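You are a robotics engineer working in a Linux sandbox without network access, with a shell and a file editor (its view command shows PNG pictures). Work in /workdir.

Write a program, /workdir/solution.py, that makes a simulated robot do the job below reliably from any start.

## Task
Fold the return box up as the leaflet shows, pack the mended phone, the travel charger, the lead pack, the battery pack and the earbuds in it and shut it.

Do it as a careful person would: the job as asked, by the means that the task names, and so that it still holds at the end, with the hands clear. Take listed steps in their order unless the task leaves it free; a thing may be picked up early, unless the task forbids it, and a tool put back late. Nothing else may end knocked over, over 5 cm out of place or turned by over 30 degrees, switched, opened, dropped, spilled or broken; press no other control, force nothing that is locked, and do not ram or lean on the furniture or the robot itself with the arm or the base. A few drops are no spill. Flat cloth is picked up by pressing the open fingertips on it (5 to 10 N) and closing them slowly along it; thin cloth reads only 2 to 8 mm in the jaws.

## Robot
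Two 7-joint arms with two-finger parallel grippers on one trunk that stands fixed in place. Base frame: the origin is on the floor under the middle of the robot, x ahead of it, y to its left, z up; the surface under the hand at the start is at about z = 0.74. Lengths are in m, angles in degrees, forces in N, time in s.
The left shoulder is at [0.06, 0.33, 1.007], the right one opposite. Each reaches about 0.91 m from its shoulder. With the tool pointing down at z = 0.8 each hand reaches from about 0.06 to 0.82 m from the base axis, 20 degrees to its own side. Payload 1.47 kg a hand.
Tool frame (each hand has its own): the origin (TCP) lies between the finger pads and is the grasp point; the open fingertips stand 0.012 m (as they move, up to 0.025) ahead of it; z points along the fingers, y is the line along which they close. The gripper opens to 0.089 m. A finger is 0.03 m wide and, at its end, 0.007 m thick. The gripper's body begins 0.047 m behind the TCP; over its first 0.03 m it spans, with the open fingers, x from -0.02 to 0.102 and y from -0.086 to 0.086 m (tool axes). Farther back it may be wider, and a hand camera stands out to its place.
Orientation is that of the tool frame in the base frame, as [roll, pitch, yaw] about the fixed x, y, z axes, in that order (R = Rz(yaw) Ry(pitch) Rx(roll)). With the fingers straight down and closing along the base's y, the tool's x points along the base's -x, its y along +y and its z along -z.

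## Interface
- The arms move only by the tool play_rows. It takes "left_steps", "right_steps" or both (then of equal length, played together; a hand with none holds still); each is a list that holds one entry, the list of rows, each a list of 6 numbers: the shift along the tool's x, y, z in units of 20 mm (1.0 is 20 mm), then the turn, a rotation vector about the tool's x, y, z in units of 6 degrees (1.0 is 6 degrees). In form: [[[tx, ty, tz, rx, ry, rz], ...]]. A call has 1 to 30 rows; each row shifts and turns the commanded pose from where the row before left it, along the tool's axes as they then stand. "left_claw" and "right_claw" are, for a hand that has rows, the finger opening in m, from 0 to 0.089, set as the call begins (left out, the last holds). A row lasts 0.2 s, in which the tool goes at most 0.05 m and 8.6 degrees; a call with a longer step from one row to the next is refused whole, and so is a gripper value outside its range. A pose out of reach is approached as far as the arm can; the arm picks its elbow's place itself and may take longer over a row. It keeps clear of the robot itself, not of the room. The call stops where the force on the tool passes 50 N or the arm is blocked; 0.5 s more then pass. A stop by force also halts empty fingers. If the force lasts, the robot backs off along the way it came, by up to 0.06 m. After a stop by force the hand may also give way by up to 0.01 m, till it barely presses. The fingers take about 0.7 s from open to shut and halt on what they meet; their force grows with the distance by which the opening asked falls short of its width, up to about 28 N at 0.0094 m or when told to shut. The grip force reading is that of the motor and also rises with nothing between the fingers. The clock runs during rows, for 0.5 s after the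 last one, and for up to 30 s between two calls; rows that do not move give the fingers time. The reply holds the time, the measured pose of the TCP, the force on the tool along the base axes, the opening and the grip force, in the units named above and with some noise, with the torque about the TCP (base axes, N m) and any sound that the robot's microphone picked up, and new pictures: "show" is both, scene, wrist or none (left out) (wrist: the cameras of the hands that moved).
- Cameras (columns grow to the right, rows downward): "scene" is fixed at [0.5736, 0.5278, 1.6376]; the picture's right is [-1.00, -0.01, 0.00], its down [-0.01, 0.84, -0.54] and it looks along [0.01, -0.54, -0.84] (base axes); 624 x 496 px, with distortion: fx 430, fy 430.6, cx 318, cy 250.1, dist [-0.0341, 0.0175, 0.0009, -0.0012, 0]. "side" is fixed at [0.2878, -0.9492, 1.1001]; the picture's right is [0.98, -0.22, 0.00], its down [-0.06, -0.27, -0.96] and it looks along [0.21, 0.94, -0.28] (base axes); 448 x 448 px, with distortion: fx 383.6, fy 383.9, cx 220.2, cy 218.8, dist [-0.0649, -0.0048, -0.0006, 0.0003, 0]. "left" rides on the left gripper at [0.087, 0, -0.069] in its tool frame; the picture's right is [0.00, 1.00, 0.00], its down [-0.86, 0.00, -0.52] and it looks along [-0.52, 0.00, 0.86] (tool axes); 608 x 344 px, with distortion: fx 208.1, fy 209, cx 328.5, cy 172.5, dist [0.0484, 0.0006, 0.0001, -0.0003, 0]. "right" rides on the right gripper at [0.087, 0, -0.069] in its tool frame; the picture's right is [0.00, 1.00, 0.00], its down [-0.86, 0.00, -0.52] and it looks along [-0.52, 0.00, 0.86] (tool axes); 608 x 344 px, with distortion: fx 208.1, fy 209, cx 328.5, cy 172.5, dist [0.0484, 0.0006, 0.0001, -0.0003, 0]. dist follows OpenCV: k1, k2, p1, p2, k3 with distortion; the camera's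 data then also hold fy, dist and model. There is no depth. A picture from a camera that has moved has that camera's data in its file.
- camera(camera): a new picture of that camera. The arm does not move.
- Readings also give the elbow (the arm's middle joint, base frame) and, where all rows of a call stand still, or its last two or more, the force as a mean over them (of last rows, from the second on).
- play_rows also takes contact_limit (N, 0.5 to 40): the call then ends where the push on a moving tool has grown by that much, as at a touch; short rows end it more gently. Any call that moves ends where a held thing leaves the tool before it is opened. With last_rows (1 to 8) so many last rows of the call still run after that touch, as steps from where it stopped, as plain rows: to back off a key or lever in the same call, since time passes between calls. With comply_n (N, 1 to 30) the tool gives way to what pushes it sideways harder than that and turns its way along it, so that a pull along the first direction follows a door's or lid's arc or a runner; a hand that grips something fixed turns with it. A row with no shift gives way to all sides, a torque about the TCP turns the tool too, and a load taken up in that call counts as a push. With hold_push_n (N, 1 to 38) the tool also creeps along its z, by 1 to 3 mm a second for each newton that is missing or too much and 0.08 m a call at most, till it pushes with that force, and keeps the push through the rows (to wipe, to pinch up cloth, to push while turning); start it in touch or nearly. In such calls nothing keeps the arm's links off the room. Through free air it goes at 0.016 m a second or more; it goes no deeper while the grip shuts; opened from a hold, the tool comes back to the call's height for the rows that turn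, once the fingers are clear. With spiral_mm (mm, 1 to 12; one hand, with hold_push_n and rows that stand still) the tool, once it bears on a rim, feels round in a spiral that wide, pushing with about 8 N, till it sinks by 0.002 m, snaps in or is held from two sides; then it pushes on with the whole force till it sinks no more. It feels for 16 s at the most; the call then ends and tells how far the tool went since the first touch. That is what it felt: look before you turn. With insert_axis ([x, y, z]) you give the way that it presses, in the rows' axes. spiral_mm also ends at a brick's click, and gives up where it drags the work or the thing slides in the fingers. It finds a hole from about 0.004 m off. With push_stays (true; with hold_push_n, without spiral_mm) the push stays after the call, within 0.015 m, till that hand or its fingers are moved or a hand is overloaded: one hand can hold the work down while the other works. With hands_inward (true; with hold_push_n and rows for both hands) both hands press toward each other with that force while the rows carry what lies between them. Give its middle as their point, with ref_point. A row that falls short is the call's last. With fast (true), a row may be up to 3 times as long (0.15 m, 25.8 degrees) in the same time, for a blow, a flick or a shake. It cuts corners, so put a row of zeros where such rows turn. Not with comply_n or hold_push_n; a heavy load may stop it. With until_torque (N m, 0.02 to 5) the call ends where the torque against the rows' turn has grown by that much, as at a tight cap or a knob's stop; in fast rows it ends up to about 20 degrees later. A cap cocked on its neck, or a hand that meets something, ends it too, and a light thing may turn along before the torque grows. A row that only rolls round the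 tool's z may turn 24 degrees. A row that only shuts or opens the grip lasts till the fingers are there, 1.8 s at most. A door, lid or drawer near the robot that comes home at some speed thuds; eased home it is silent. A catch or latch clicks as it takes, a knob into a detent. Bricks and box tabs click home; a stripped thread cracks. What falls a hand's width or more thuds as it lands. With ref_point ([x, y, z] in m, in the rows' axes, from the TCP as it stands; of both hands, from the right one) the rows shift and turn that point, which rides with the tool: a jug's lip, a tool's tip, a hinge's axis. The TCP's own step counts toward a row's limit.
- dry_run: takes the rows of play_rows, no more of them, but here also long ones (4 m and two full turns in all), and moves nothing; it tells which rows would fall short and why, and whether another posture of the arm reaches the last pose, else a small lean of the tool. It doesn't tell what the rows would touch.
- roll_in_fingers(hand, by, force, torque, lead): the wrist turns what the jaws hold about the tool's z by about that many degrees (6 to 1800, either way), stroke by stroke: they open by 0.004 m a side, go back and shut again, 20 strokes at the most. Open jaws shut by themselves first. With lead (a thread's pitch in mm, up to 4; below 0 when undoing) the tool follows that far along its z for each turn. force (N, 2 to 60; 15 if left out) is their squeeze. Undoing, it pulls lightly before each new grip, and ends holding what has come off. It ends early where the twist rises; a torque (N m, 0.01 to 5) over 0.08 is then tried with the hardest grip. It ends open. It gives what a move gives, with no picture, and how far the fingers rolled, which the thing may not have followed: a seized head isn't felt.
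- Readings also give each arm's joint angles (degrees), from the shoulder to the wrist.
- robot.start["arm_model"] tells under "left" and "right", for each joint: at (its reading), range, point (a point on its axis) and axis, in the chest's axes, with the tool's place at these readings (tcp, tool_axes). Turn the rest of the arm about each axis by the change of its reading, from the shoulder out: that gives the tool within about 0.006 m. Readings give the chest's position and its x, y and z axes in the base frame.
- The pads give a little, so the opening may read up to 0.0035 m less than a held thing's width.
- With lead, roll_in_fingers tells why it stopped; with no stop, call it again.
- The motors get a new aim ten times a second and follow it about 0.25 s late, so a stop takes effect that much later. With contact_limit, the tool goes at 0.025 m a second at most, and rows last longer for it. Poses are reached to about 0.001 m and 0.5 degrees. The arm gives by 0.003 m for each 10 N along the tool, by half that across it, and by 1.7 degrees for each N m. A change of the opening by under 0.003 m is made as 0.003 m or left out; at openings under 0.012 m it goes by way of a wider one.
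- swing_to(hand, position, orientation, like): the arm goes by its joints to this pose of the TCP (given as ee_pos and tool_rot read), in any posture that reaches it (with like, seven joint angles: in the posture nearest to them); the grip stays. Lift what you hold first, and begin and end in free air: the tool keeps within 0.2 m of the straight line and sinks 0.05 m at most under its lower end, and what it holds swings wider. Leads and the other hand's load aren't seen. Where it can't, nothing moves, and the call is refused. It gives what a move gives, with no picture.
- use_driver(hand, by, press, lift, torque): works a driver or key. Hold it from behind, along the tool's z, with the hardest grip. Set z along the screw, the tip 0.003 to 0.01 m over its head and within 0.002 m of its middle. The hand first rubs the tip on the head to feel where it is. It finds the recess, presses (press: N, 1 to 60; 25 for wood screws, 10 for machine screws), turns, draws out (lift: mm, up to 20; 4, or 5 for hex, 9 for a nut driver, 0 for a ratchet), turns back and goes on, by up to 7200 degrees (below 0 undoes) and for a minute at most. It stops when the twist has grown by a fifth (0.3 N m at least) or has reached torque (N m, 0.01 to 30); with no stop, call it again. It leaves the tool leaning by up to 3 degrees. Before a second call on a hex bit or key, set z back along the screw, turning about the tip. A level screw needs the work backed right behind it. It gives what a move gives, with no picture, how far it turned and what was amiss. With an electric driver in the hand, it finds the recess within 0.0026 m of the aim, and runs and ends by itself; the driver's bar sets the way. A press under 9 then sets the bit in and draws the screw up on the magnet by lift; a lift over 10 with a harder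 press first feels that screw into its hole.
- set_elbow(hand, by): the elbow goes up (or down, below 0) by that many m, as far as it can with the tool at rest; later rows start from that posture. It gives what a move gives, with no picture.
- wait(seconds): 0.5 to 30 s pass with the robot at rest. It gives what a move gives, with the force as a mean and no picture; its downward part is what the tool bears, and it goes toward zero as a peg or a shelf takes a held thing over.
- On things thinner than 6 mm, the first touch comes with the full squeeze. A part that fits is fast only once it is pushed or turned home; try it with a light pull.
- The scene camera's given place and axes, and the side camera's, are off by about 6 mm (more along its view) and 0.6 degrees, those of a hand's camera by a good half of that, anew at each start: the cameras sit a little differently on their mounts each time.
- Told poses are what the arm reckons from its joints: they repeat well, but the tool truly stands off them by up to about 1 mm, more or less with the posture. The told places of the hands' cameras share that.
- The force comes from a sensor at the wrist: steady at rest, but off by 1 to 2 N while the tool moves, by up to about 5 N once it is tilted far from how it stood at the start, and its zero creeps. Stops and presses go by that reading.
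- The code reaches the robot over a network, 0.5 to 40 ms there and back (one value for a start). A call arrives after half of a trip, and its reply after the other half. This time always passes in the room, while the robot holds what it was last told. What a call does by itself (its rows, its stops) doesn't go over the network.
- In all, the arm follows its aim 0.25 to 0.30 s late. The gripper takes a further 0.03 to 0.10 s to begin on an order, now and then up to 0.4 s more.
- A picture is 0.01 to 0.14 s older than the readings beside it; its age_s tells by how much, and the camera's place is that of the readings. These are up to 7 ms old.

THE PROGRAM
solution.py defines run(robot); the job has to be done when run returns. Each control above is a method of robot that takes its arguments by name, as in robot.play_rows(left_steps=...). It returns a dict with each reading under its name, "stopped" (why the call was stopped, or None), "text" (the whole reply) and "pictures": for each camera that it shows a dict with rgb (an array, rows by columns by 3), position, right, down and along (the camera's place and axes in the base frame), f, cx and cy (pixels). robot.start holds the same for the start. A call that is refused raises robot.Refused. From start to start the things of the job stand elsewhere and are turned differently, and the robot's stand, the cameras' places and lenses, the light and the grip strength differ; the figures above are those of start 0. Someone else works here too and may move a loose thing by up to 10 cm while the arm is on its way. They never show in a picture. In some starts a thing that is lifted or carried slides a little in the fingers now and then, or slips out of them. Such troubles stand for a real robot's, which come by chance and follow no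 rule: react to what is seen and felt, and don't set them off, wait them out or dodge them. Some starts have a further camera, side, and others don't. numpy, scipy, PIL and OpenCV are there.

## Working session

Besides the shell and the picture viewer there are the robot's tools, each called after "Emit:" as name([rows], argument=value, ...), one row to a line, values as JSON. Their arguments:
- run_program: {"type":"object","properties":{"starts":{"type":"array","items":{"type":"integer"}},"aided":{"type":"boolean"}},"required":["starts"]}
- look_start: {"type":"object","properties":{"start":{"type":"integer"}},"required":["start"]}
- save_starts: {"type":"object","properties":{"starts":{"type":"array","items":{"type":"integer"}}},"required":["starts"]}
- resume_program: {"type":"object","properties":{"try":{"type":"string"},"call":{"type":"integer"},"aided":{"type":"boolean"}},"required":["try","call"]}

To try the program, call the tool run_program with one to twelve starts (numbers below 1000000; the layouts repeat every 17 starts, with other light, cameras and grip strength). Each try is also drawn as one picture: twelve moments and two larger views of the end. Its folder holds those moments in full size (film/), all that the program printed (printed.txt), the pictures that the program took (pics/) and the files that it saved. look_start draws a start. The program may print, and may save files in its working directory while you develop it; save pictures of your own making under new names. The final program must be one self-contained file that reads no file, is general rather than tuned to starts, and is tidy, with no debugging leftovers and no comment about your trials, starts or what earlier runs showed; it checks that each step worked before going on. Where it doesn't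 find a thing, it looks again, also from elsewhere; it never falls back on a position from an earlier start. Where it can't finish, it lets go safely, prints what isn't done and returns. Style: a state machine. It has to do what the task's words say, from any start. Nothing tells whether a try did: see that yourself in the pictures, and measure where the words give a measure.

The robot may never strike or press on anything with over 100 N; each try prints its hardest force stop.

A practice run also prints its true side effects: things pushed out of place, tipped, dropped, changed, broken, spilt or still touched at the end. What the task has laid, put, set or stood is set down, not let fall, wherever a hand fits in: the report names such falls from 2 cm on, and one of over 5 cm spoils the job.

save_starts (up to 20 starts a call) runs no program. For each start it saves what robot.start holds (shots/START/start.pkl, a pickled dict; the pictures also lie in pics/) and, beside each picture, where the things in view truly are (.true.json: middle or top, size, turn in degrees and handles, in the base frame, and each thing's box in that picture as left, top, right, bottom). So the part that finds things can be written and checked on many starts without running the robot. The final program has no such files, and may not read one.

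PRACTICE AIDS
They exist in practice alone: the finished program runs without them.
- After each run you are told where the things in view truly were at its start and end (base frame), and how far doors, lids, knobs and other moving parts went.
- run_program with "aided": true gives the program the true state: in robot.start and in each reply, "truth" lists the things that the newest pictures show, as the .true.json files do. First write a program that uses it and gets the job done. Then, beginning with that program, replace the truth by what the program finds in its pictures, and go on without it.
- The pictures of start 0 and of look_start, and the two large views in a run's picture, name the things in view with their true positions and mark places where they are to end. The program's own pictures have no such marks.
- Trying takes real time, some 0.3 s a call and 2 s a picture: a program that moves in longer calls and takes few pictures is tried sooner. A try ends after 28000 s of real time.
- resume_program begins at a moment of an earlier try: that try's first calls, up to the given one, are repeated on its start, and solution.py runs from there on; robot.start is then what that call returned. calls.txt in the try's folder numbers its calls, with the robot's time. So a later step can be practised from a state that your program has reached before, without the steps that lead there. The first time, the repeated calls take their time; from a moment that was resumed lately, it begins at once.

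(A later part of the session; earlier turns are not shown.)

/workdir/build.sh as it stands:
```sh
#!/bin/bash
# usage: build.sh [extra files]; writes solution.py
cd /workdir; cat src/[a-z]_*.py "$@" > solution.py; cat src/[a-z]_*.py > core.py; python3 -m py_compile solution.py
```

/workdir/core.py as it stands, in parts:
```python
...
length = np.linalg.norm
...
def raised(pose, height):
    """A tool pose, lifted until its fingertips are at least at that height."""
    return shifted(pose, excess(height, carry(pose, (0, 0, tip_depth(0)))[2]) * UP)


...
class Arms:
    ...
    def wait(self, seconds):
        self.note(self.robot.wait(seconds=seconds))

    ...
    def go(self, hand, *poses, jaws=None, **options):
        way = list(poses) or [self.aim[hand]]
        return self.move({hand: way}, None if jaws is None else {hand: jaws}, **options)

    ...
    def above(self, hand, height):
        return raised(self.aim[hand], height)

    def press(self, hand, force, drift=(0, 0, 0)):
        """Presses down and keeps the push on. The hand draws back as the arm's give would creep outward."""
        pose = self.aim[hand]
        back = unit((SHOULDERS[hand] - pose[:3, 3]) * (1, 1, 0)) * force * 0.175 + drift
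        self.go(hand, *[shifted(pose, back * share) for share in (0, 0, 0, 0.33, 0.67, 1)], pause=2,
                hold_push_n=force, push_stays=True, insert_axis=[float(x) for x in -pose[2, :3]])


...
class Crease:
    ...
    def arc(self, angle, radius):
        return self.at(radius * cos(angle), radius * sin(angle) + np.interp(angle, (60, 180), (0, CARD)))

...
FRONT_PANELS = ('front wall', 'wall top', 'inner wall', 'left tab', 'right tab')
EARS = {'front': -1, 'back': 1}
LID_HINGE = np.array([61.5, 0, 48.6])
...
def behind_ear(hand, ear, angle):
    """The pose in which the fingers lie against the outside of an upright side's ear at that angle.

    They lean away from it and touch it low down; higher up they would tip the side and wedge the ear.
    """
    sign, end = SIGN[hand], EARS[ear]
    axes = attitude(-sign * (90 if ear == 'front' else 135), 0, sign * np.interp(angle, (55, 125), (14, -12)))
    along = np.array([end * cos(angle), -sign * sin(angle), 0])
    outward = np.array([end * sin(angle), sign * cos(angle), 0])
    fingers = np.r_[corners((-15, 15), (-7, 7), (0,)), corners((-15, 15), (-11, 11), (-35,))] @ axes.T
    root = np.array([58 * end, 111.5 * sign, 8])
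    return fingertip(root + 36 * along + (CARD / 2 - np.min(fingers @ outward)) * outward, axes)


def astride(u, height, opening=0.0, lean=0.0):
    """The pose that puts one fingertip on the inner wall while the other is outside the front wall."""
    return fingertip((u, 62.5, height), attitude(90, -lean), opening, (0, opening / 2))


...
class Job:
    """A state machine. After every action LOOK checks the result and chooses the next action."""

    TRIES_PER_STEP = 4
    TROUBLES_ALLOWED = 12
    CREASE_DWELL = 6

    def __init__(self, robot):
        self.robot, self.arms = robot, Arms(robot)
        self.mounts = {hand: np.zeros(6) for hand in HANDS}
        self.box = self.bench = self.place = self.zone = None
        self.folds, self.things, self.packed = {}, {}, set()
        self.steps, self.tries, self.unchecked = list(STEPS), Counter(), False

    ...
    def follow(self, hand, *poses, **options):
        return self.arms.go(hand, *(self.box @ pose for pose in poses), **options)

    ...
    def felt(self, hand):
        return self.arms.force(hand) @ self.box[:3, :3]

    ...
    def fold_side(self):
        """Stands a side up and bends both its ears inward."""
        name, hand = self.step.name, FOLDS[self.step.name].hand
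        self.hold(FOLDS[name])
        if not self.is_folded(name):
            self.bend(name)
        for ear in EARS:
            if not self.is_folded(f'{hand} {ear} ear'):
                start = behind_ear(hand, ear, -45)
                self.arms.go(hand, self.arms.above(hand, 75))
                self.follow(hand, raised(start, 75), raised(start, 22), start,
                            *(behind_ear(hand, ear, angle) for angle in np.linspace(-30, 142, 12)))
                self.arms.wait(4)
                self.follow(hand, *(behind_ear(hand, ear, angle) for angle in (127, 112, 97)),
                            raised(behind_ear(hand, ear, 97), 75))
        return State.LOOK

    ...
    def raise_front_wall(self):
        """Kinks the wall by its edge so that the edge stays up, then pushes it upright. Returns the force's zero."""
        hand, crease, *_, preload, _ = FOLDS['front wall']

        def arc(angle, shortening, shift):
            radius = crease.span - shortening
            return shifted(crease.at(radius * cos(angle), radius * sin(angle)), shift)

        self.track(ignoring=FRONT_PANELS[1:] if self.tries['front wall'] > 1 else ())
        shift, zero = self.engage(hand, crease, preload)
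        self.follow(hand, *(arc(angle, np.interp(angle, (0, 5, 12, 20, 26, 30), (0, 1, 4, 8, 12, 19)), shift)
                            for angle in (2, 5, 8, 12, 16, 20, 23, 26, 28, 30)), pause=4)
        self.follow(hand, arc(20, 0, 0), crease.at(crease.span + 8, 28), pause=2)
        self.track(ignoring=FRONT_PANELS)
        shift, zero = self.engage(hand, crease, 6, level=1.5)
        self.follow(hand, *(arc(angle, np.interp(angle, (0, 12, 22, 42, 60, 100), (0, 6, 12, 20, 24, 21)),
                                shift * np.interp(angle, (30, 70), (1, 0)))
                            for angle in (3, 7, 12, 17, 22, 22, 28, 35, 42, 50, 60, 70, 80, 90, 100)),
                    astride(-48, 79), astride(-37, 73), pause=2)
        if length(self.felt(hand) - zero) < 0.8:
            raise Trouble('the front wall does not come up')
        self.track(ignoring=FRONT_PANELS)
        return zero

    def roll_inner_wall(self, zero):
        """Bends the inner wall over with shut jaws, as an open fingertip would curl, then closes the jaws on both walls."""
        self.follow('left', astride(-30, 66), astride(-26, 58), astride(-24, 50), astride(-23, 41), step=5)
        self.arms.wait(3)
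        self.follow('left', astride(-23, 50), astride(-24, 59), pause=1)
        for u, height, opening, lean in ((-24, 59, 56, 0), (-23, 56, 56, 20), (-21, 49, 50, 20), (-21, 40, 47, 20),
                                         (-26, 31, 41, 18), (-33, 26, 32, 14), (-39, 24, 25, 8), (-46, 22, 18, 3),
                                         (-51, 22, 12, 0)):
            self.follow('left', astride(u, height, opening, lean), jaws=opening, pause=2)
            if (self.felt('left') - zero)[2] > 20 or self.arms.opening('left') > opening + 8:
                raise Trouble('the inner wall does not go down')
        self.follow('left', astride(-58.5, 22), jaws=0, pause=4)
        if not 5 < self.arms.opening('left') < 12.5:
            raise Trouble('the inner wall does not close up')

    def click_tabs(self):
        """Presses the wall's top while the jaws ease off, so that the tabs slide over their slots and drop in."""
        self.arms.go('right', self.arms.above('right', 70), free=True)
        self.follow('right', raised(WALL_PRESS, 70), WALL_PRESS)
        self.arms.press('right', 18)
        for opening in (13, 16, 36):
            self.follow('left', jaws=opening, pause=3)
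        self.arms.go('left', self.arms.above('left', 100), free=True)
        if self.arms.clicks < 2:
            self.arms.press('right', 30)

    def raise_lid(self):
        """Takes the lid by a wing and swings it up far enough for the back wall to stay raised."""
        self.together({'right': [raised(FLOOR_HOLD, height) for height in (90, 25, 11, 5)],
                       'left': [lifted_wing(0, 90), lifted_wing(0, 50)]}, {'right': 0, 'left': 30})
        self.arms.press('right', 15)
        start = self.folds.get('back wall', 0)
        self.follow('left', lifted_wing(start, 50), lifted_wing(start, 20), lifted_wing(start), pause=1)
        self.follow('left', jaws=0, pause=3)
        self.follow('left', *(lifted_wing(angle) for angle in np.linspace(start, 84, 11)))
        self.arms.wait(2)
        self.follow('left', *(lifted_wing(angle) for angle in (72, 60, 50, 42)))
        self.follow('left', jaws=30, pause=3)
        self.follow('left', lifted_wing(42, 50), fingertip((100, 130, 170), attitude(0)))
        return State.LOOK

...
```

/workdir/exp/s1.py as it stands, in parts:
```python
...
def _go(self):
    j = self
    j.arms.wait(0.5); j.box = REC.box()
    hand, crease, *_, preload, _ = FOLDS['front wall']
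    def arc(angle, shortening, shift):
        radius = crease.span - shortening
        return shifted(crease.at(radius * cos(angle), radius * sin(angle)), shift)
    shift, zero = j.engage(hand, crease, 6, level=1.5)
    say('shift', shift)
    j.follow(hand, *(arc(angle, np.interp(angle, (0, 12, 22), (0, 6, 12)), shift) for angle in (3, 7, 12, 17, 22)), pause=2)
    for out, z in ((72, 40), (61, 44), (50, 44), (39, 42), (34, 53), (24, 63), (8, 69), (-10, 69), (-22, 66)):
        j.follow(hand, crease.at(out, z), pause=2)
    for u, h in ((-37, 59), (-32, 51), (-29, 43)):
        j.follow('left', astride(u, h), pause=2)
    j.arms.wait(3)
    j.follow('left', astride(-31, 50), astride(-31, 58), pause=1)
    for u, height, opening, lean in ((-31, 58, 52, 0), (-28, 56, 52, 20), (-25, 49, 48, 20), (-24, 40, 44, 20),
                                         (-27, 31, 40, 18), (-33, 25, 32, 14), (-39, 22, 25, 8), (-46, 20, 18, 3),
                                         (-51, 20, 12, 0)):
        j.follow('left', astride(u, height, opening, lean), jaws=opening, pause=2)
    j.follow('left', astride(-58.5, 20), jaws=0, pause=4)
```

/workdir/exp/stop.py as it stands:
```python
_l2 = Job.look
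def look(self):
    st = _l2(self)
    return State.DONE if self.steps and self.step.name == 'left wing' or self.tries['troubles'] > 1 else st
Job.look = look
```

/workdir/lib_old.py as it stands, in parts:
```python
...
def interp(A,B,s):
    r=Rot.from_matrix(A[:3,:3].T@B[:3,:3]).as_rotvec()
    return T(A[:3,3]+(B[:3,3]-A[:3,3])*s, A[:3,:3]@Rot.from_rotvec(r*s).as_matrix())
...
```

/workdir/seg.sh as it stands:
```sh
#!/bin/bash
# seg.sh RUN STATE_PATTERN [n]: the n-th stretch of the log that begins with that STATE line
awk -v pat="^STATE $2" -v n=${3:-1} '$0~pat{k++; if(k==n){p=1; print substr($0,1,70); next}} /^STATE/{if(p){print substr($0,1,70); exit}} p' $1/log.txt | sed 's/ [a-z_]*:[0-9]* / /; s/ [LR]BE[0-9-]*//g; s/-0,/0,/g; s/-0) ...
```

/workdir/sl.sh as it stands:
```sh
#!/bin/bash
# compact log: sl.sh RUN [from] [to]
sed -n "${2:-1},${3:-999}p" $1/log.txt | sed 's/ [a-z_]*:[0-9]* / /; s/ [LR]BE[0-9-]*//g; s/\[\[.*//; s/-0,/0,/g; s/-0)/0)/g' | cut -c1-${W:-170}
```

```bash
cd /workdir && ./sl.sh runs/049_start105 | sed 's/ B(.*//'
```

```text
#1 177s L(316,80,27.3) F(0,0,0) R(511,-45,2.7) F(2,-2,30) | RS82 IW9 RFE80 WT9 LFE80
#2 178s L(-176,62,3.1) F(0,0,0) | RS82 IW9 RFE80 WT9 LFE80
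#3 179s L(-176,62,3.1) F(0,0,0) | RS82 IW9 RFE80 WT9 LFE80
#4 181s L(-175,63,0.6) F(-8,0,2) | RS82 IW9 RFE80 WT8 LFE80
shift [0.  0.  1.5]
#5 183s L(-155,63,34.6) F(-6,2,3) | RS82 IW25 RFE80 WT26 FW6 LFE80
#6 184s L(-143,63,40.1) F(-5,0,3) | RS82 IW30 RFE80 WT37 FW5 LFE80 LS81
#7 185s L(-131,63,44.0) F(-4,0,2) | RS82 IW31 RFE80 WT48 FW6 LFE80 LS81
#8 186s L(-120,62,44.2) F(-4,-1,1) | RS82 IW31 RFE80 WT59 FW7 LFE80 LS81
#9 187s L(-109,62,42.2) F(-3,0,1) | RS82 IW31 RFE80 WT74 FW7 LFE80 LS81
#10 188s L(-104,63,51.9) F(-3,0,-1) | RS82 IW26 RFE80 WT74 FW14 LFE80 LS81
#11 190s L(-95,63,61.0) F(-3,0,-2) | RS82 IW24 RFE80 WT71 FW16 LFE80 LS81
#12 191s L(-78,63,68.4) F(-3,0,0) | RS82 IW24 RFE80 WT73 FW31 LFE80 LS81
#13 192s L(-58,62,68.7) F(0,0,0) | RS82 IW13 RFE80 WT39 FW10 LFE80 LS81
#14 193s L(-47,63,65.7) F(0,0,0) | RS82 IW13 RFE80 WT39 FW10 LFE80 LS81
#15 194s L(-37,63,59.1) F(0,0,0) | RS82 IW13 RFE80 WT39 FW10 LFE80 LS81
#16 195s L(-32,63,51.6) F(0,0,0) | RS82 IW13 RFE80 WT39 FW10 LFE80 LS81
#17 196s L(-29,63,43.1) F(0,0,0) | RS82 IW13 RFE80 WT39 FW10 LFE80 LS81
#18 200s L(-29,63,43.2) F(0,0,0) R(20,-51,2.7) F(2,-1,30) | RS82 IW13 RFE80 WT39 FW10 LFE80 LS81
#19 201s L(-31,62,58.0) F(0,1,0) | RS82 IW13 RFE80 WT39 FW10 LFE80 LS81
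#20 202s L(-57,62,58.6) F(0,0,-1) w52.4 | RS82 IW13 RFE80 WT39 FW10 LFE80 LS81
#21 204s L(-53,63,47.4) F(0,0,-1) w52.4 | RS82 IW13 RFE80 WT39 FW10 LFE80 LS81
#22 205s L(-48,63,41.0) F(0,1,0) w48.4 | RS82 IW13 RFE80 WT39 FW10 LFE80 LS81
#23 206s L(-45,62,32.2) F(0,0,0) w44.5 | RS82 IW13 RFE80 WT39 FW10 LFE83 LS81
#24 207s L(-46,62,24.7) F(0,1,0) w40.3 | RS82 IW13 RFE80 WT39 FW10 LFE84 LS81
#25 208s L(-48,62,21.4) F(0,1,0) w32.4 | RS82 IW13 RFE80 WT39 FW10 LFE85 LS81
#26 209s L(-52,63,20.6) F(0,0,-1) w25.2 | RS82 IW13 RFE80 WT39 FW10 LFE86 LS81
#27 210s L(-55,63,19.1) F(0,0,0) w18.4 | RS82 IW13 RFE80 WT39 FW10 LFE86 LS81
#28 212s L(-57,63,20.0) F(0,0,-1) w12.4 | RS82 IW13 RFE80 WT39 FW10 LFE87 LS81
#29 213s L(-58,63,20.2) F(1,0,1) w2.9 | RS82 IW13 RFE80 WT39 FW10 LFE90 LS80
```

```bash
cd /workdir && cat > sub.py <<'E'
def sub(path, old, new):
    path = path if '/' in path or '.' in path else __import__('glob').glob(f'/workdir/src/{path}_*.py')[0]
    s=open(path).read(); assert s.count(old)==1, (path, old, s.count(old)); open(path,'w').write(s.replace(old,new))
def between(path, a, b, new):
    path = __import__('glob').glob(f'/workdir/src/{path}_*.py')[0]
    s=open(path).read(); assert s.count(a)==1, (a, s.count(a)); i=s.index(a); j=s.index(b, i+1); open(path,'w').write(s[:i]+new+s[j:])
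E
python3 - <<'E'
from sub import *
sub('f',"111.5 * sign, 8])","111.5 * sign, 10])")
sub('f',"EARS = {'front': -1, 'back': 1}","EARS = {'back': 1, 'front': -1}\nEAR_PEAKS = {'back': 135, 'front': 152}")
sub('h',"np.linspace(-30, 142, 12)","np.linspace(-30, EAR_PEAKS[ear], 12)")
sub('h',"""for angle in (127, 112, 97)),
                            raised(behind_ear(hand, ear, 97), 75))""","""for angle in (125, 108, 90, 72)),
                            raised(behind_ear(hand, ear, 72), 75))""")
sub('h',"CREASE_DWELL = 6","CREASE_DWELL = 10")
between('h',"        self.follow(hand, *(arc(angle, np.interp(angle, (0, 12, 22, 42, 60, 100)","        if length(self.felt(hand) - zero) < 0.8:","""        self.follow(hand, *(arc(angle, np.interp(angle, (0, 12, 22, 29, 38, 50), (0, 6, 12, 19, 23.5, 26.5)),
                                shift * np.interp(angle, (12, 29), (1, 0)))
                            for angle in (3, 7, 12, 17, 22, 26, 29, 29, 33, 38, 44, 50, 60, 70, 80, 90, 100, 108)), pause=2)
""")
between('h',"        self.follow('left', astride(-30, 66)","            self.follow('left', astride(u, height, opening, lean)","""        self.follow('left', astride(-40, 62), astride(-35, 52), astride(-31, 43), step=5)
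        self.arms.wait(3)
        self.follow('left', astride(-31, 50), astride(-31, 58), pause=1)
        for u, height, opening, lean in ((-31, 58, 52, 0), (-28, 56, 52, 20), (-25, 49, 48, 20), (-23, 40, 45, 20),
                                         (-26, 31, 41, 18), (-33, 25, 32, 14), (-39, 23, 25, 8), (-46, 21, 18, 3),
                                         (-51, 20, 12, 0)):
""")
sub('h',"astride(-58.5, 22)","astride(-58.5, 20)")
sub('h',"(self.felt('left') - zero)[2] > 20","(self.felt('left') - zero)[2] > 30")
between('h',"        self.arms.press('right', 18)","    def raise_lid","""        self.arms.press('right', 35)
        for opening in (11, 14, 36):
            self.follow('left', jaws=opening, pause=3)
        self.arms.go('left', self.arms.above('left', 100), free=True)
        self.arms.go('right', self.arms.above('right', 100), free=True)

""")
E
./build.sh dbg.py exp/stop.py
```

```text
(no output)
```

Emit:
run_program(starts=[103,104], aided=true)

```text
start 103: the program ran to its end; ended at 285 s after 168 calls; force stops 0; side effects: none; picture: runs/050_start103/film.png
truly, at the start (base frame, m): return box middle [0.47, -0.106, 0.741], turned -88.0 degrees; mended phone middle [0.393, 0.131, 0.748], turned 157.0 degrees; return box inside top [0.472, -0.106, 0.743], turned -88.0 degrees; travel charger middle [0.648, 0.107, 0.751], turned -15.0 degrees; lead pack middle [0.411, -0.424, 0.75], turned -148.0 degrees; battery pack middle [0.552, -0.388, 0.748], turned 17.0 degrees; earbuds middle [0.472, -0.337, 0.751], turned 130.0 degrees; return box right side middle [0.474, -0.241, 0.741], turned to 0.0 degrees (shut 90.0, open 0.0); return box right front ear middle [0.387, -0.244, 0.741], turned to -0.0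 degrees (shut 90.0, open 0.0); return box right back ear middle [0.559, -0.239, 0.741], turned to 0.0 degrees (shut 90.0, open 0.0); return box left front ear middle [0.379, 0.026, 0.741], turned to -0.0 degrees (shut 90.0, open 0.0); return box right lid wing middle [0.642, -0.225, 0.741], turned to 0.0 degrees (shut 90.0, open 0.0); return box leaflet middle [0.704, -0.502, 0.873], turned -89.0 degrees; return box left side middle [0.466, 0.029, 0.741], turned to 0.0 degrees (shut 90.0, open 0.0); return box front wall middle [0.385, -0.109, 0.741], turned to -0.0 degrees (shut 90.0, open 0.0); return box back wall middle [0.555, -0.104, 0.741], turned to -0.0 degrees (shut 90.0, open 0.0)
truly, at the end (base frame, m): return box middle [0.473, -0.107, 0.741], turned -90.0 degrees; mended phone middle [0.393, 0.131, 0.748], turned 157.0 degrees; return box inside top [0.475, -0.107, 0.743], turned -90.0 degrees; travel charger middle [0.648, 0.107, 0.751], turned -15.0 degrees; lead pack middle [0.411, -0.424, 0.75], turned -148.0 degrees; battery pack middle [0.552, -0.388, 0.748], turned 17.0 degrees; earbuds middle [0.479, -0.479, 0.751], turned 131.0 degrees; shallow cell frame middle [0.403, 0.325, 0.746], turned -90.0 degrees; return box right front ear middle [0.413, -0.191, 0.766], turned to 85.4 degrees (shut 90.0, open 0.0); return box right side middle [0.474, -0.219, 0.765], turned to 87.4 degrees (shut 90.0, open 0.0); power bank lid middle [0.49, 0.325, 0.751], turned -90.0 degrees; return box inner wall middle [0.402, -0.107, 0.8], turned to 33.5 degrees (shut 90.0, open 0.0); power bank sleeve middle [0.58, 0.325, 0.781], turned -90.0 degrees; return box right back ear middle [0.535, -0.193, 0.766], turned to 81.8 degrees (shut 90.0, open 0.0); return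 box wall top middle [0.383, -0.107, 0.782], turned to 55.0 degrees (shut 90.0, open 0.0); blue contact plate middle [0.4, 0.475, 0.752], turned -90.0 degrees
truly, parts that move: return box right side turns from 90 (shut) to 0 (open) degrees: 0 at the start, 0 to 147.3 on the way, 87.4 at the end; return box right front ear turns from 90 (shut) to 0 (open) degrees: -0 at the start, -30.7 to 148.4 on the way, 85.4 at the end; return box right back ear turns from 90 (shut) to 0 (open) degrees: 0 at the start, -30.6 to 143.3 on the way, 81.8 at the end; return box left front ear turns from 90 (shut) to 0 (open) degrees: -0 at the start, -31.1 to 147.9 on the way, 85.4 at the end; return box right lid wing turns from 90 (shut) to 0 (open) degrees: 0 at the start, 0 to 0 on the way, -0 at the end; return box left side turns from 90 (shut) to 0 (open) degrees: 0 at the start, 0 to 147.4 on the way, 87.5 at the end; return box front wall turns from 90 (shut) to 0 (open) degrees: -0 at the start, -0.1 to 91.2 on the way, 52 at the end; return box back wall turns from 90 (shut) to 0 (open) degrees: -0 at the start, -0 to 0.2 on the way, 0 at the end
FRONT_WALL (front wall): the inner wall does not close up
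FRONT_WALL (front wall): the front wall does not come up
Not done: front wall, left wing, right wing, flap, raising the lid, packing, shutting the lid

start 104: the program ran to its end; ended at 331 s after 195 calls; force stops 0; side effects: none; picture: runs/050_start104/film.png
truly, at the start (base frame, m): return box middle [0.544, -0.044, 0.741], turned -68.0 degrees; mended phone middle [0.603, 0.241, 0.748], turned 157.0 degrees; return box inside top [0.545, -0.043, 0.743], turned -68.0 degrees; travel charger middle [0.502, 0.198, 0.751], turned 107.0 degrees; lead pack middle [0.441, -0.316, 0.75], turned -10.0 degrees; battery pack middle [0.563, -0.303, 0.748], turned -67.0 degrees; earbuds middle [0.633, -0.231, 0.751], turned -83.0 degrees; return box left side middle [0.493, 0.082, 0.741], turned to 0.0 degrees (shut 90.0, open 0.0); return box left front ear middle [0.412, 0.049, 0.741], turned to -0.0 degrees (shut 90.0, open 0.0); return box left back ear middle [0.572, 0.113, 0.741], turned to 0.0 degrees (shut 90.0, open 0.0); return box front wall middle [0.465, -0.075, 0.741], turned to -0.0 degrees (shut 90.0, open 0.0); return box right front ear middle [0.513, -0.201, 0.741], turned to -0.0 degrees (shut 90.0, open 0.0); return box inner wall middle [0.415, -0.095, 0.741], turned to -0.0 degrees (shut 90.0, open 0.0); return box wall top middle [0.44, -0.085, 0.741], turned to -0.0 degrees (shut 90.0, open 0.0); return box left lid wing middle [0.653, 0.134, 0.741], turned to 0.0 degrees (shut 90.0, open 0.0); return box back wall middle [0.623, -0.012, 0.741], turned to -0.0 degrees (shut 90.0, open 0.0)
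truly, at the end (base frame, m): return box middle [0.524, -0.038, 0.741], turned -82.0 degrees; mended phone middle [0.603, 0.241, 0.748], turned 157.0 degrees; return box inside top [0.526, -0.038, 0.743], turned -82.0 degrees; travel charger middle [0.502, 0.198, 0.751], turned 107.0 degrees; lead pack middle [0.441, -0.316, 0.75], turned -10.0 degrees; battery pack middle [0.563, -0.303, 0.748], turned -67.0 degrees; earbuds middle [0.621, -0.381, 0.751], turned -83.0 degrees; shallow cell frame middle [0.453, 0.375, 0.746], turned -90.0 degrees; power bank lid middle [0.54, 0.375, 0.751], turned -90.0 degrees; return box right front ear middle [0.475, -0.13, 0.767], turned to 84.6 degrees (shut 90.0, open 0.0); return box right side middle [0.539, -0.15, 0.765], turned to 87.0 degrees (shut 90.0, open 0.0); power bank sleeve middle [0.63, 0.375, 0.781], turned -90.0 degrees; return box inner wall middle [0.452, -0.048, 0.799], turned to 34.0 degrees (shut 90.0, open 0.0); return box wall top middle [0.434, -0.051, 0.781], turned to 56.2 degrees (shut 90.0, open 0.0); blue contact plate middle [0.45, 0.525, 0.752], turned -90.0 degrees; return box left side middle [0.509, 0.073, 0.765], turned to 87.7 degrees (shut 90.0, open 0.0)
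truly, parts that move: return box left side turns from 90 (shut) to 0 (open) degrees: 0 at the start, 0 to 146.6 on the way, 87.7 at the end; return box left front ear turns from 90 (shut) to 0 (open) degrees: -0 at the start, -27.9 to 150 on the way, 85.9 at the end; return box left back ear turns from 90 (shut) to 0 (open) degrees: 0 at the start, -27.9 to 143.3 on the way, 82.9 at the end; return box front wall turns from 90 (shut) to 0 (open) degrees: -0 at the start, -0.1 to 90.8 on the way, 49.8 at the end; return box right front ear turns from 90 (shut) to 0 (open) degrees: -0 at the start, -26.5 to 146.5 on the way, 84.6 at the end; return box inner wall turns from 90 (shut) to 0 (open) degrees: -0 at the start, -0 to 62.9 on the way, 34 at the end; return box wall top turns from 90 (shut) to 0 (open) degrees: -0 at the start, -0 to 98.4 on the way, 56.2 at the end; return box left lid wing turns from 90 (shut) to 0 (open) degrees: 0 at the start, 0 to 0.1 on the way, 0.1 at the end
FRONT_WALL (front wall): the inner wall does not close up
FRONT_WALL (front wall): the inner wall does not go down
Not done: front wall, left wing, right wing, flap, raising the lid, packing, shutting the lid
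```

```bash
cd /workdir && for s in 103 104; do ./seg.sh runs/050_start$s FRONT | sed 's/ B(.*//; s/ R([^)]*) F([^)]*)//; s/ RFE[0-9]*//; s/ RS[0-9]*//' | tail -n +10; done
```

```text
#105 194s L(-170,65,0.1) F(-7,1,3) | LFE85
#106 195s L(-169,66,-0.1) F(-7,0,0) | LFE85
#107 199s L(-140,66,44.6) F(-10,6,9) | LFE85 WT38 IW20
#108 200s L(-178,64,28.2) F(0,0,0) | LFE85 FW1 WT14 IW6
  track front wall err [ 1.4 -2.   1.8] {'wall top': (0, 14)} 
#111 202s L(-176,65,2.8) F(0,0,0) | LFE85 FW1 WT14 IW6
#112 203s L(-176,65,2.9) F(0,0,0) | LFE85 FW1 WT14 IW6
#113 204s L(-173,64,1.2) F(-4,0,1) | LFE85 WT15 IW6
#114 209s L(-45,63,72.6) F(-2,-1,2) | LFE89 LS83 FW86 WT38 IW14
  track front wall err [ 1.8 -0.6  0.8] {'front wall': (0, 86), 'wall top': (0, 38), 'inner wall': (0, 14)} 
#117 211s L(-32,61,51.7) F(-7,1,15) | LFE98 LS84 FW91 WT55 IW38
#118 214s L(-31,61,49.4) F(-4,-1,11) | LFE98 LS85 FW91 WT59 IW38
#119 216s L(-31,64,59.1) F(-1,-1,2) | LFE94 LS85 FW91 WT50 IW29
#120 217s L(-56,64,59.3) F(0,0,3) w52.1 | LFE94 LS85 FW91 WT50 IW29
#121 218s L(-53,64,48.6) F(-1,0,2) w52.1 | LFE94 LS85 FW91 WT52 IW29
#122 220s L(-48,64,43.3) F(-1,0,3) w48.5 | LFE96 LS85 FW91 WT58 IW33
#123 221s L(-42,64,37.6) F(0,1,6) w46.1 | LFE96 LS85 FW91 WT62 IW40
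#124 222s L(-45,63,28.4) F(0,0,4) w41.5 | LFE94 LS88 FW91 WT77 IW42
#125 223s L(-48,63,24.4) F(-1,1,5) w32.9 | LFE91 LS89 FW89 WT91 IW41
#126 224s L(-51,64,23.0) F(0,0,2) w25.9 | LFE90 LS90 FW88 WT97 IW47
#127 226s L(-54,64,22.2) F(1,-1,2) w19.7 | LFE90 LS90 FW89 WT97 IW60
#128 227s L(-55,64,22.5) F(3,-2,3) w19.2 | LFE90 LS90 FW89 WT97 IW62
#129 228s L(-55,64,22.5) F(4,-1,4) w18.7 | LFE90 LS90 FW89 WT96 IW62
PRINT FRONT_WALL (front wall): the inner wall does not close up
#130 230s L(-53,64,24.5) F(2,0,3) w27.1 | LFE90 LS90 FW88 WT94 IW52
#131 233s L(-56,63,166.2) F(0,0,0) w26.9 | FW52 WT55 IW34
#132 235s | LFE86 LS88 FW52 WT55 IW34
#133 236s L(-56,64,167.3) F(0,0,0) w26.9 | LFE86 LS88 FW52 WT55 IW34
#134 240s L(50,120,189.4) F(0,0,-1) | LFE86 LS88 IW34
  locate front wall err [-0.7 -0.6  0.5] {'wall top': (86, 55), 'inner wall': (94, 34)} 
  things {'mend': '2,1', 'trav': '2,1', 'lead': '2,1', 'batt': '3,0', 'earb': '2,2'}
STATE FRONT_WALL front wall call 136 240s [ 472.3 -107.6    0.5]   [[1
#116 211s L(-168,63,-1.3) F(-6,0,2) | LFE86
#117 214s L(-140,65,41.9) F(-11,6,8) | LFE86 IW24 WT31
#118 216s L(-178,63,26.6) F(1,0,0) | LFE86 FW1 IW7 WT11
  track front wall err [-2.4  0.3 -0.2] {'wall top': (0, 11)} 
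#121 218s L(-176,63,2.1) F(0,0,0) | LFE86 FW1 IW7 WT11
#122 219s L(-176,63,2.1) F(0,0,0) | LFE86 FW1 IW7 WT11
#123 220s L(-172,63,0.0) F(-3,1,0) | LFE86 IW7 WT12
#124 221s L(-172,63,-0.1) F(-4,1,1) | LFE86 IW7 WT12
#125 226s L(-44,62,72.4) F(-1,-1,3) | LS87 LFE89 FW85 IW17 WT37
  track front wall err [-0.9 -0.7  0.9] {'front wall': (0, 85), 'inner wall': (0, 17), 'wall top': (0, 37)} 
#128 228s L(-30,62,47.2) F(-3,1,8) | LS88 LFE96 FW91 IW21 WT77
#129 232s L(-30,62,46.5) F(-2,0,7) | LS88 LFE96 FW91 IW20 WT79
#130 233s L(-31,63,58.8) F(0,2,2) | LS88 LFE90 FW90 IW14 WT63
#131 234s L(-57,62,58.2) F(0,0,2) w52.4 | LS88 LFE90 FW89 IW14 WT65
#132 236s L(-53,63,47.5) F(-1,2,2) w52.4 | LS88 LFE91 FW91 IW14 WT65
#133 237s L(-48,63,42.3) F(-1,1,3) w47.5 | LS88 LFE92 FW91 IW16 WT74
#134 238s L(-43,63,35.3) F(-1,1,4) w45.6 | LS89 LFE91 FW91 IW18 WT84
#135 240s L(-45,62,27.2) F(0,1,4) w40.8 | LS90 LFE91 FW90 IW20 WT97
#136 241s L(-45,62,25.8) F(2,1,7) w32.9 | LS90 LFE90 FW90 IW27 WT98
#137 243s L(-49,62,24.7) F(1,0,2) w27.1 stopped in row 3 (left hand): the held thing left the tool; the commanded pose is now the measured one | LS90 LFE90 FW88 IW4
#138 243s L(-50,62,23.8) F(1,2,6) w25.2 | LS90 LFE90 FW88 IW47 WT96
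#139 245s L(-53,62,22.4) F(3,0,4) w19.2 | LS90 LFE90 FW89 IW61 WT97
#140 247s L(-53,62,22.7) F(4,0,5) w18.7 | LS90 LFE90 FW89 IW61 WT97
#141 248s L(-54,62,22.7) F(7,0,4) w18.7 | LS90 LFE90 FW89 IW63 WT96
PRINT FRONT_WALL (front wall): the inner wall does not close up
#142 250s L(-52,62,25.0) F(2,0,3) w26.8 | LS90 LFE90 FW88 IW51 WT95
#143 253s L(-55,63,164.3) F(0,0,0) w26.4 | FW52 IW34 WT56
#144 255s | LS88 LFE86 FW52 IW34 WT56
#145 257s L(-56,63,164.9) F(0,0,0) w26.4 | LS88 LFE86 FW52 IW34 WT56
#146 260s L(50,120,190.0) F(1,0,0) | LS88 LFE86 IW34
  locate front wall err [-1.2  1.  -0.4] {'inner wall': (103, 34), 'wall top': (74, 56)} 
  things {'mend': '1,1', 'trav': '1,2', 'lead': '1,0', 'batt': '1,1', 'earb': '2,0'}
STATE FRONT_WALL front wall call 148 260s [523.7 -39.2   6.6]   [[3, 7
```

```bash
cd /workdir && ls && wc -l src/*.py && cat src/f_steps.py
```

```text
__pycache__
build.sh
core.py
dbg.py
exp
lg.sh
lib.py
lib_old.py
mk.sh
mont.py
off.py
pics
plan.py
res.py
runs
seg.sh
shots
sl.sh
solution.py
src
start0
stats.py
sub.py
t1.py
t10.py
t11.py
t2.py
t3.py
t4.py
t5.py
t6.py
t7.py
t8.py
t9.py
tools.py
v
  313 src/a_geometry.py
  128 src/b_arms.py
  285 src/c_vision.py
  115 src/d_things.py
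   39 src/e_bench.py
  125 src/f_steps.py
  108 src/g_plans.py
  496 src/h_job.py
 1609 total


# ---------------------------------------------------------------- tool poses in the box frame

class Crease:
    """The tool poses that put a fingertip's edge against the panel beyond a crease."""

    def __init__(self, point, outward, span, heading):
        self.point, self.span = np.r_[point, 0.0], span
        self.outward, self.axes = np.array([cos(outward), sin(outward), 0]), attitude(heading)

    def at(self, out, height, opening=0.0):
        edge = -(self.outward @ self.axes)[:2] * (FINGER_HALF_WIDTH, FINGER_THICKNESS + opening / 2)
        return fingertip(self.point + out * self.outward + height * UP, self.axes, opening, edge)

    def arc(self, angle, radius):
        return self.at(radius * cos(angle), radius * sin(angle) + np.interp(angle, (60, 180), (0, CARD)))

    def beside(self, height):
        return self.at(self.span + 6, height)


# One hand works the crease while the other holds the blank down at `hold`, with a `drift` that
# readies it for the worker's push. Card springs back, so a panel is bent well past its place.
Fold = namedtuple('Fold', 'hand crease hold force drift preload peak')
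FOLDS = {
    'front wall': Fold('left', Crease((-61.5, 62.5), 180, 101.5, 90),
                       fingertip((20, -50, 0), attitude(0, 0, -14)), 30, (-2, 0, 0), 8, None),
    'flap': Fold('left', Crease((221.4, 10), 0, 38.5, 90),
                 fingertip((125, 0, 0), attitude(-90, -25)), 30, (2, 0, 0), 14, 110),
    **{f'{hand} {part}': Fold(hand, Crease((u, v * sign), 90 * sign, span, -90 * sign),
                              fingertip((hold_u, -hold_v * sign, 0), attitude(0, 0, -12 * sign)),
                              28, (0, 2 * sign, 0), 12, peak)
       for hand, sign in SIGN.items()
       for part, u, v, span, hold_u, hold_v, peak in (('side', -15, 111.5, 47.2, 20, 62, 152),
                                                      ('wing', 179, 107.8, 38, 175, 58, 160))},
}
FRONT_PANELS = ('front wall', 'wall top', 'inner wall', 'left tab', 'right tab')
EARS = {'back': 1, 'front': -1}
EAR_PEAKS = {'back': 135, 'front': 152}
LID_HINGE = np.array([61.5, 0, 48.6])
LID_DEPTH = 112.7
FLAP_DEPTH = 39.0
TUCK_OPENING = 70.0
WALL_PRESS = fingertip((-57, -45, 57), attitude(0, 0, -10))
SIDE_GRIP = frame((0, 111.5, 42), attitude(0))
WING_GRIP = frame((168, 106, 31), attitude(0))
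FLOOR_HOLD = fingertip((20, -20, 0), attitude(-90, -10, -15))
LOOKOUT = {hand: fingertip((50, 120 * sign, 190), attitude(0, -20)) for hand, sign in SIGN.items()}
CLOSE_UPS = [{hand: fingertip((10, 115 * sign, height), attitude(heading * sign)) for hand, sign in SIGN.items()}
             for height, heading in ((90, 0), (110, 85))]
FAR_LOOKOUT = {hand: fingertip((510, 170 * sign, 210), attitude(0, -36)) for hand, sign in SIGN.items()}
REST = {hand: fingertip((400, 300 * sign, 220), attitude(0)) for hand, sign in SIGN.items()}


def behind_ear(hand, ear, angle):
    """The pose in which the fingers lie against the outside of an upright side's ear at that angle.

    They lean away from it and touch it low down; higher up they would tip the side and wedge the ear.
    """
    sign, end = SIGN[hand], EARS[ear]
    axes = attitude(-sign * (90 if ear == 'front' else 135), 0, sign * np.interp(angle, (55, 125), (14, -12)))
    along = np.array([end * cos(angle), -sign * sin(angle), 0])
    outward = np.array([end * sin(angle), sign * cos(angle), 0])
    fingers = np.r_[corners((-15, 15), (-7, 7), (0,)), corners((-15, 15), (-11, 11), (-35,))] @ axes.T
    root = np.array([58 * end, 111.5 * sign, 10])
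    return fingertip(root + 36 * along + (CARD / 2 - np.min(fingers @ outward)) * outward, axes)


def astride(u, height, opening=0.0, lean=0.0):
    """The pose that puts one fingertip on the inner wall while the other is outside the front wall."""
    return fingertip((u, 62.5, height), attitude(90, -lean), opening, (0, opening / 2))


def lid_pusher(u, height, lean=0):
    return fingertip((u, 20, height), attitude(0, 0, lean), edge=(-FINGER_HALF_WIDTH, 0))


def on_lid(angle, radius):
    """The pose that holds the lid at that angle from the upright, leaning aside for the other hand."""
    u, _, height = LID_HINGE + rotation((0, -angle, 0)) @ (CARD / 2, 0, radius)
    return lid_pusher(u, height, min(25, angle / 2))


def tucker(u, height, lean=0):
    return fingertip((u, 0, height), attitude(180, lean), TUCK_OPENING, (-FINGER_HALF_WIDTH, 0))


def lifted_wing(angle, rise=0.0):
    return hinged(PANELS['back wall'].hinge, (0, -1, 0), angle) @ shifted(WING_GRIP, rise * UP)


# ---------------------------------------------------------------- the steps of the job

State = enum.Enum('State', 'SURVEY LOOK PARK SLIDE SIDE FRONT_WALL FOLD RAISE_LID PACK SHUT RECOVER DONE')

# folds: the angle at which the step leaves each crease, and the least that counts as done.
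# poses: the (hand, pose) pairs for which the step needs reach and room.
Step = namedtuple('Step', 'name state folds poses')


def fold_poses(name):
    hand, crease, hold = FOLDS[name][:3]
    return [(hand, crease.beside(0)), (hand, crease.beside(80)), (OTHER[hand], hold)]


def side_step(hand):
    sweeps = [(hand, behind_ear(hand, ear, angle)) for ear in EARS for angle in (-45, -20, 10, 60)]
    return Step(f'{hand} side', State.SIDE,
                {f'{hand} side': (82, 66), **{f'{hand} {ear} ear': (78, 50) for ear in EARS}},
                fold_poses(f'{hand} side') + sweeps)


SHUT_POSES = [('left', lid_pusher(205, 160)), ('left', lid_pusher(205, 70)), ('left', lifted_wing(0)),
              ('right', tucker(-90, 40, -22)), ('right', tucker(-85, 78))]
STEPS = [
    side_step('left'), side_step('right'),
    Step('front wall', State.FRONT_WALL, {'front wall': (89.5, 78), 'wall top': (86, 65), 'inner wall': (94, 65)},
         fold_poses('front wall')),
    *(Step(name, State.FOLD, {name: angles}, fold_poses(name))
      for name, angles in (('left wing', (94, 78)), ('right wing', (94, 78)), ('flap', (53, 35)))),
    Step('raising the lid', State.RAISE_LID, {'back wall': (37, 24)}, SHUT_POSES),
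    Step('packing', State.PACK, {}, SHUT_POSES),
    Step('shutting the lid', State.SHUT, {'back wall': (88, 80), 'lid': (92, 82), 'flap': (86, 70)}, SHUT_POSES),
]
```

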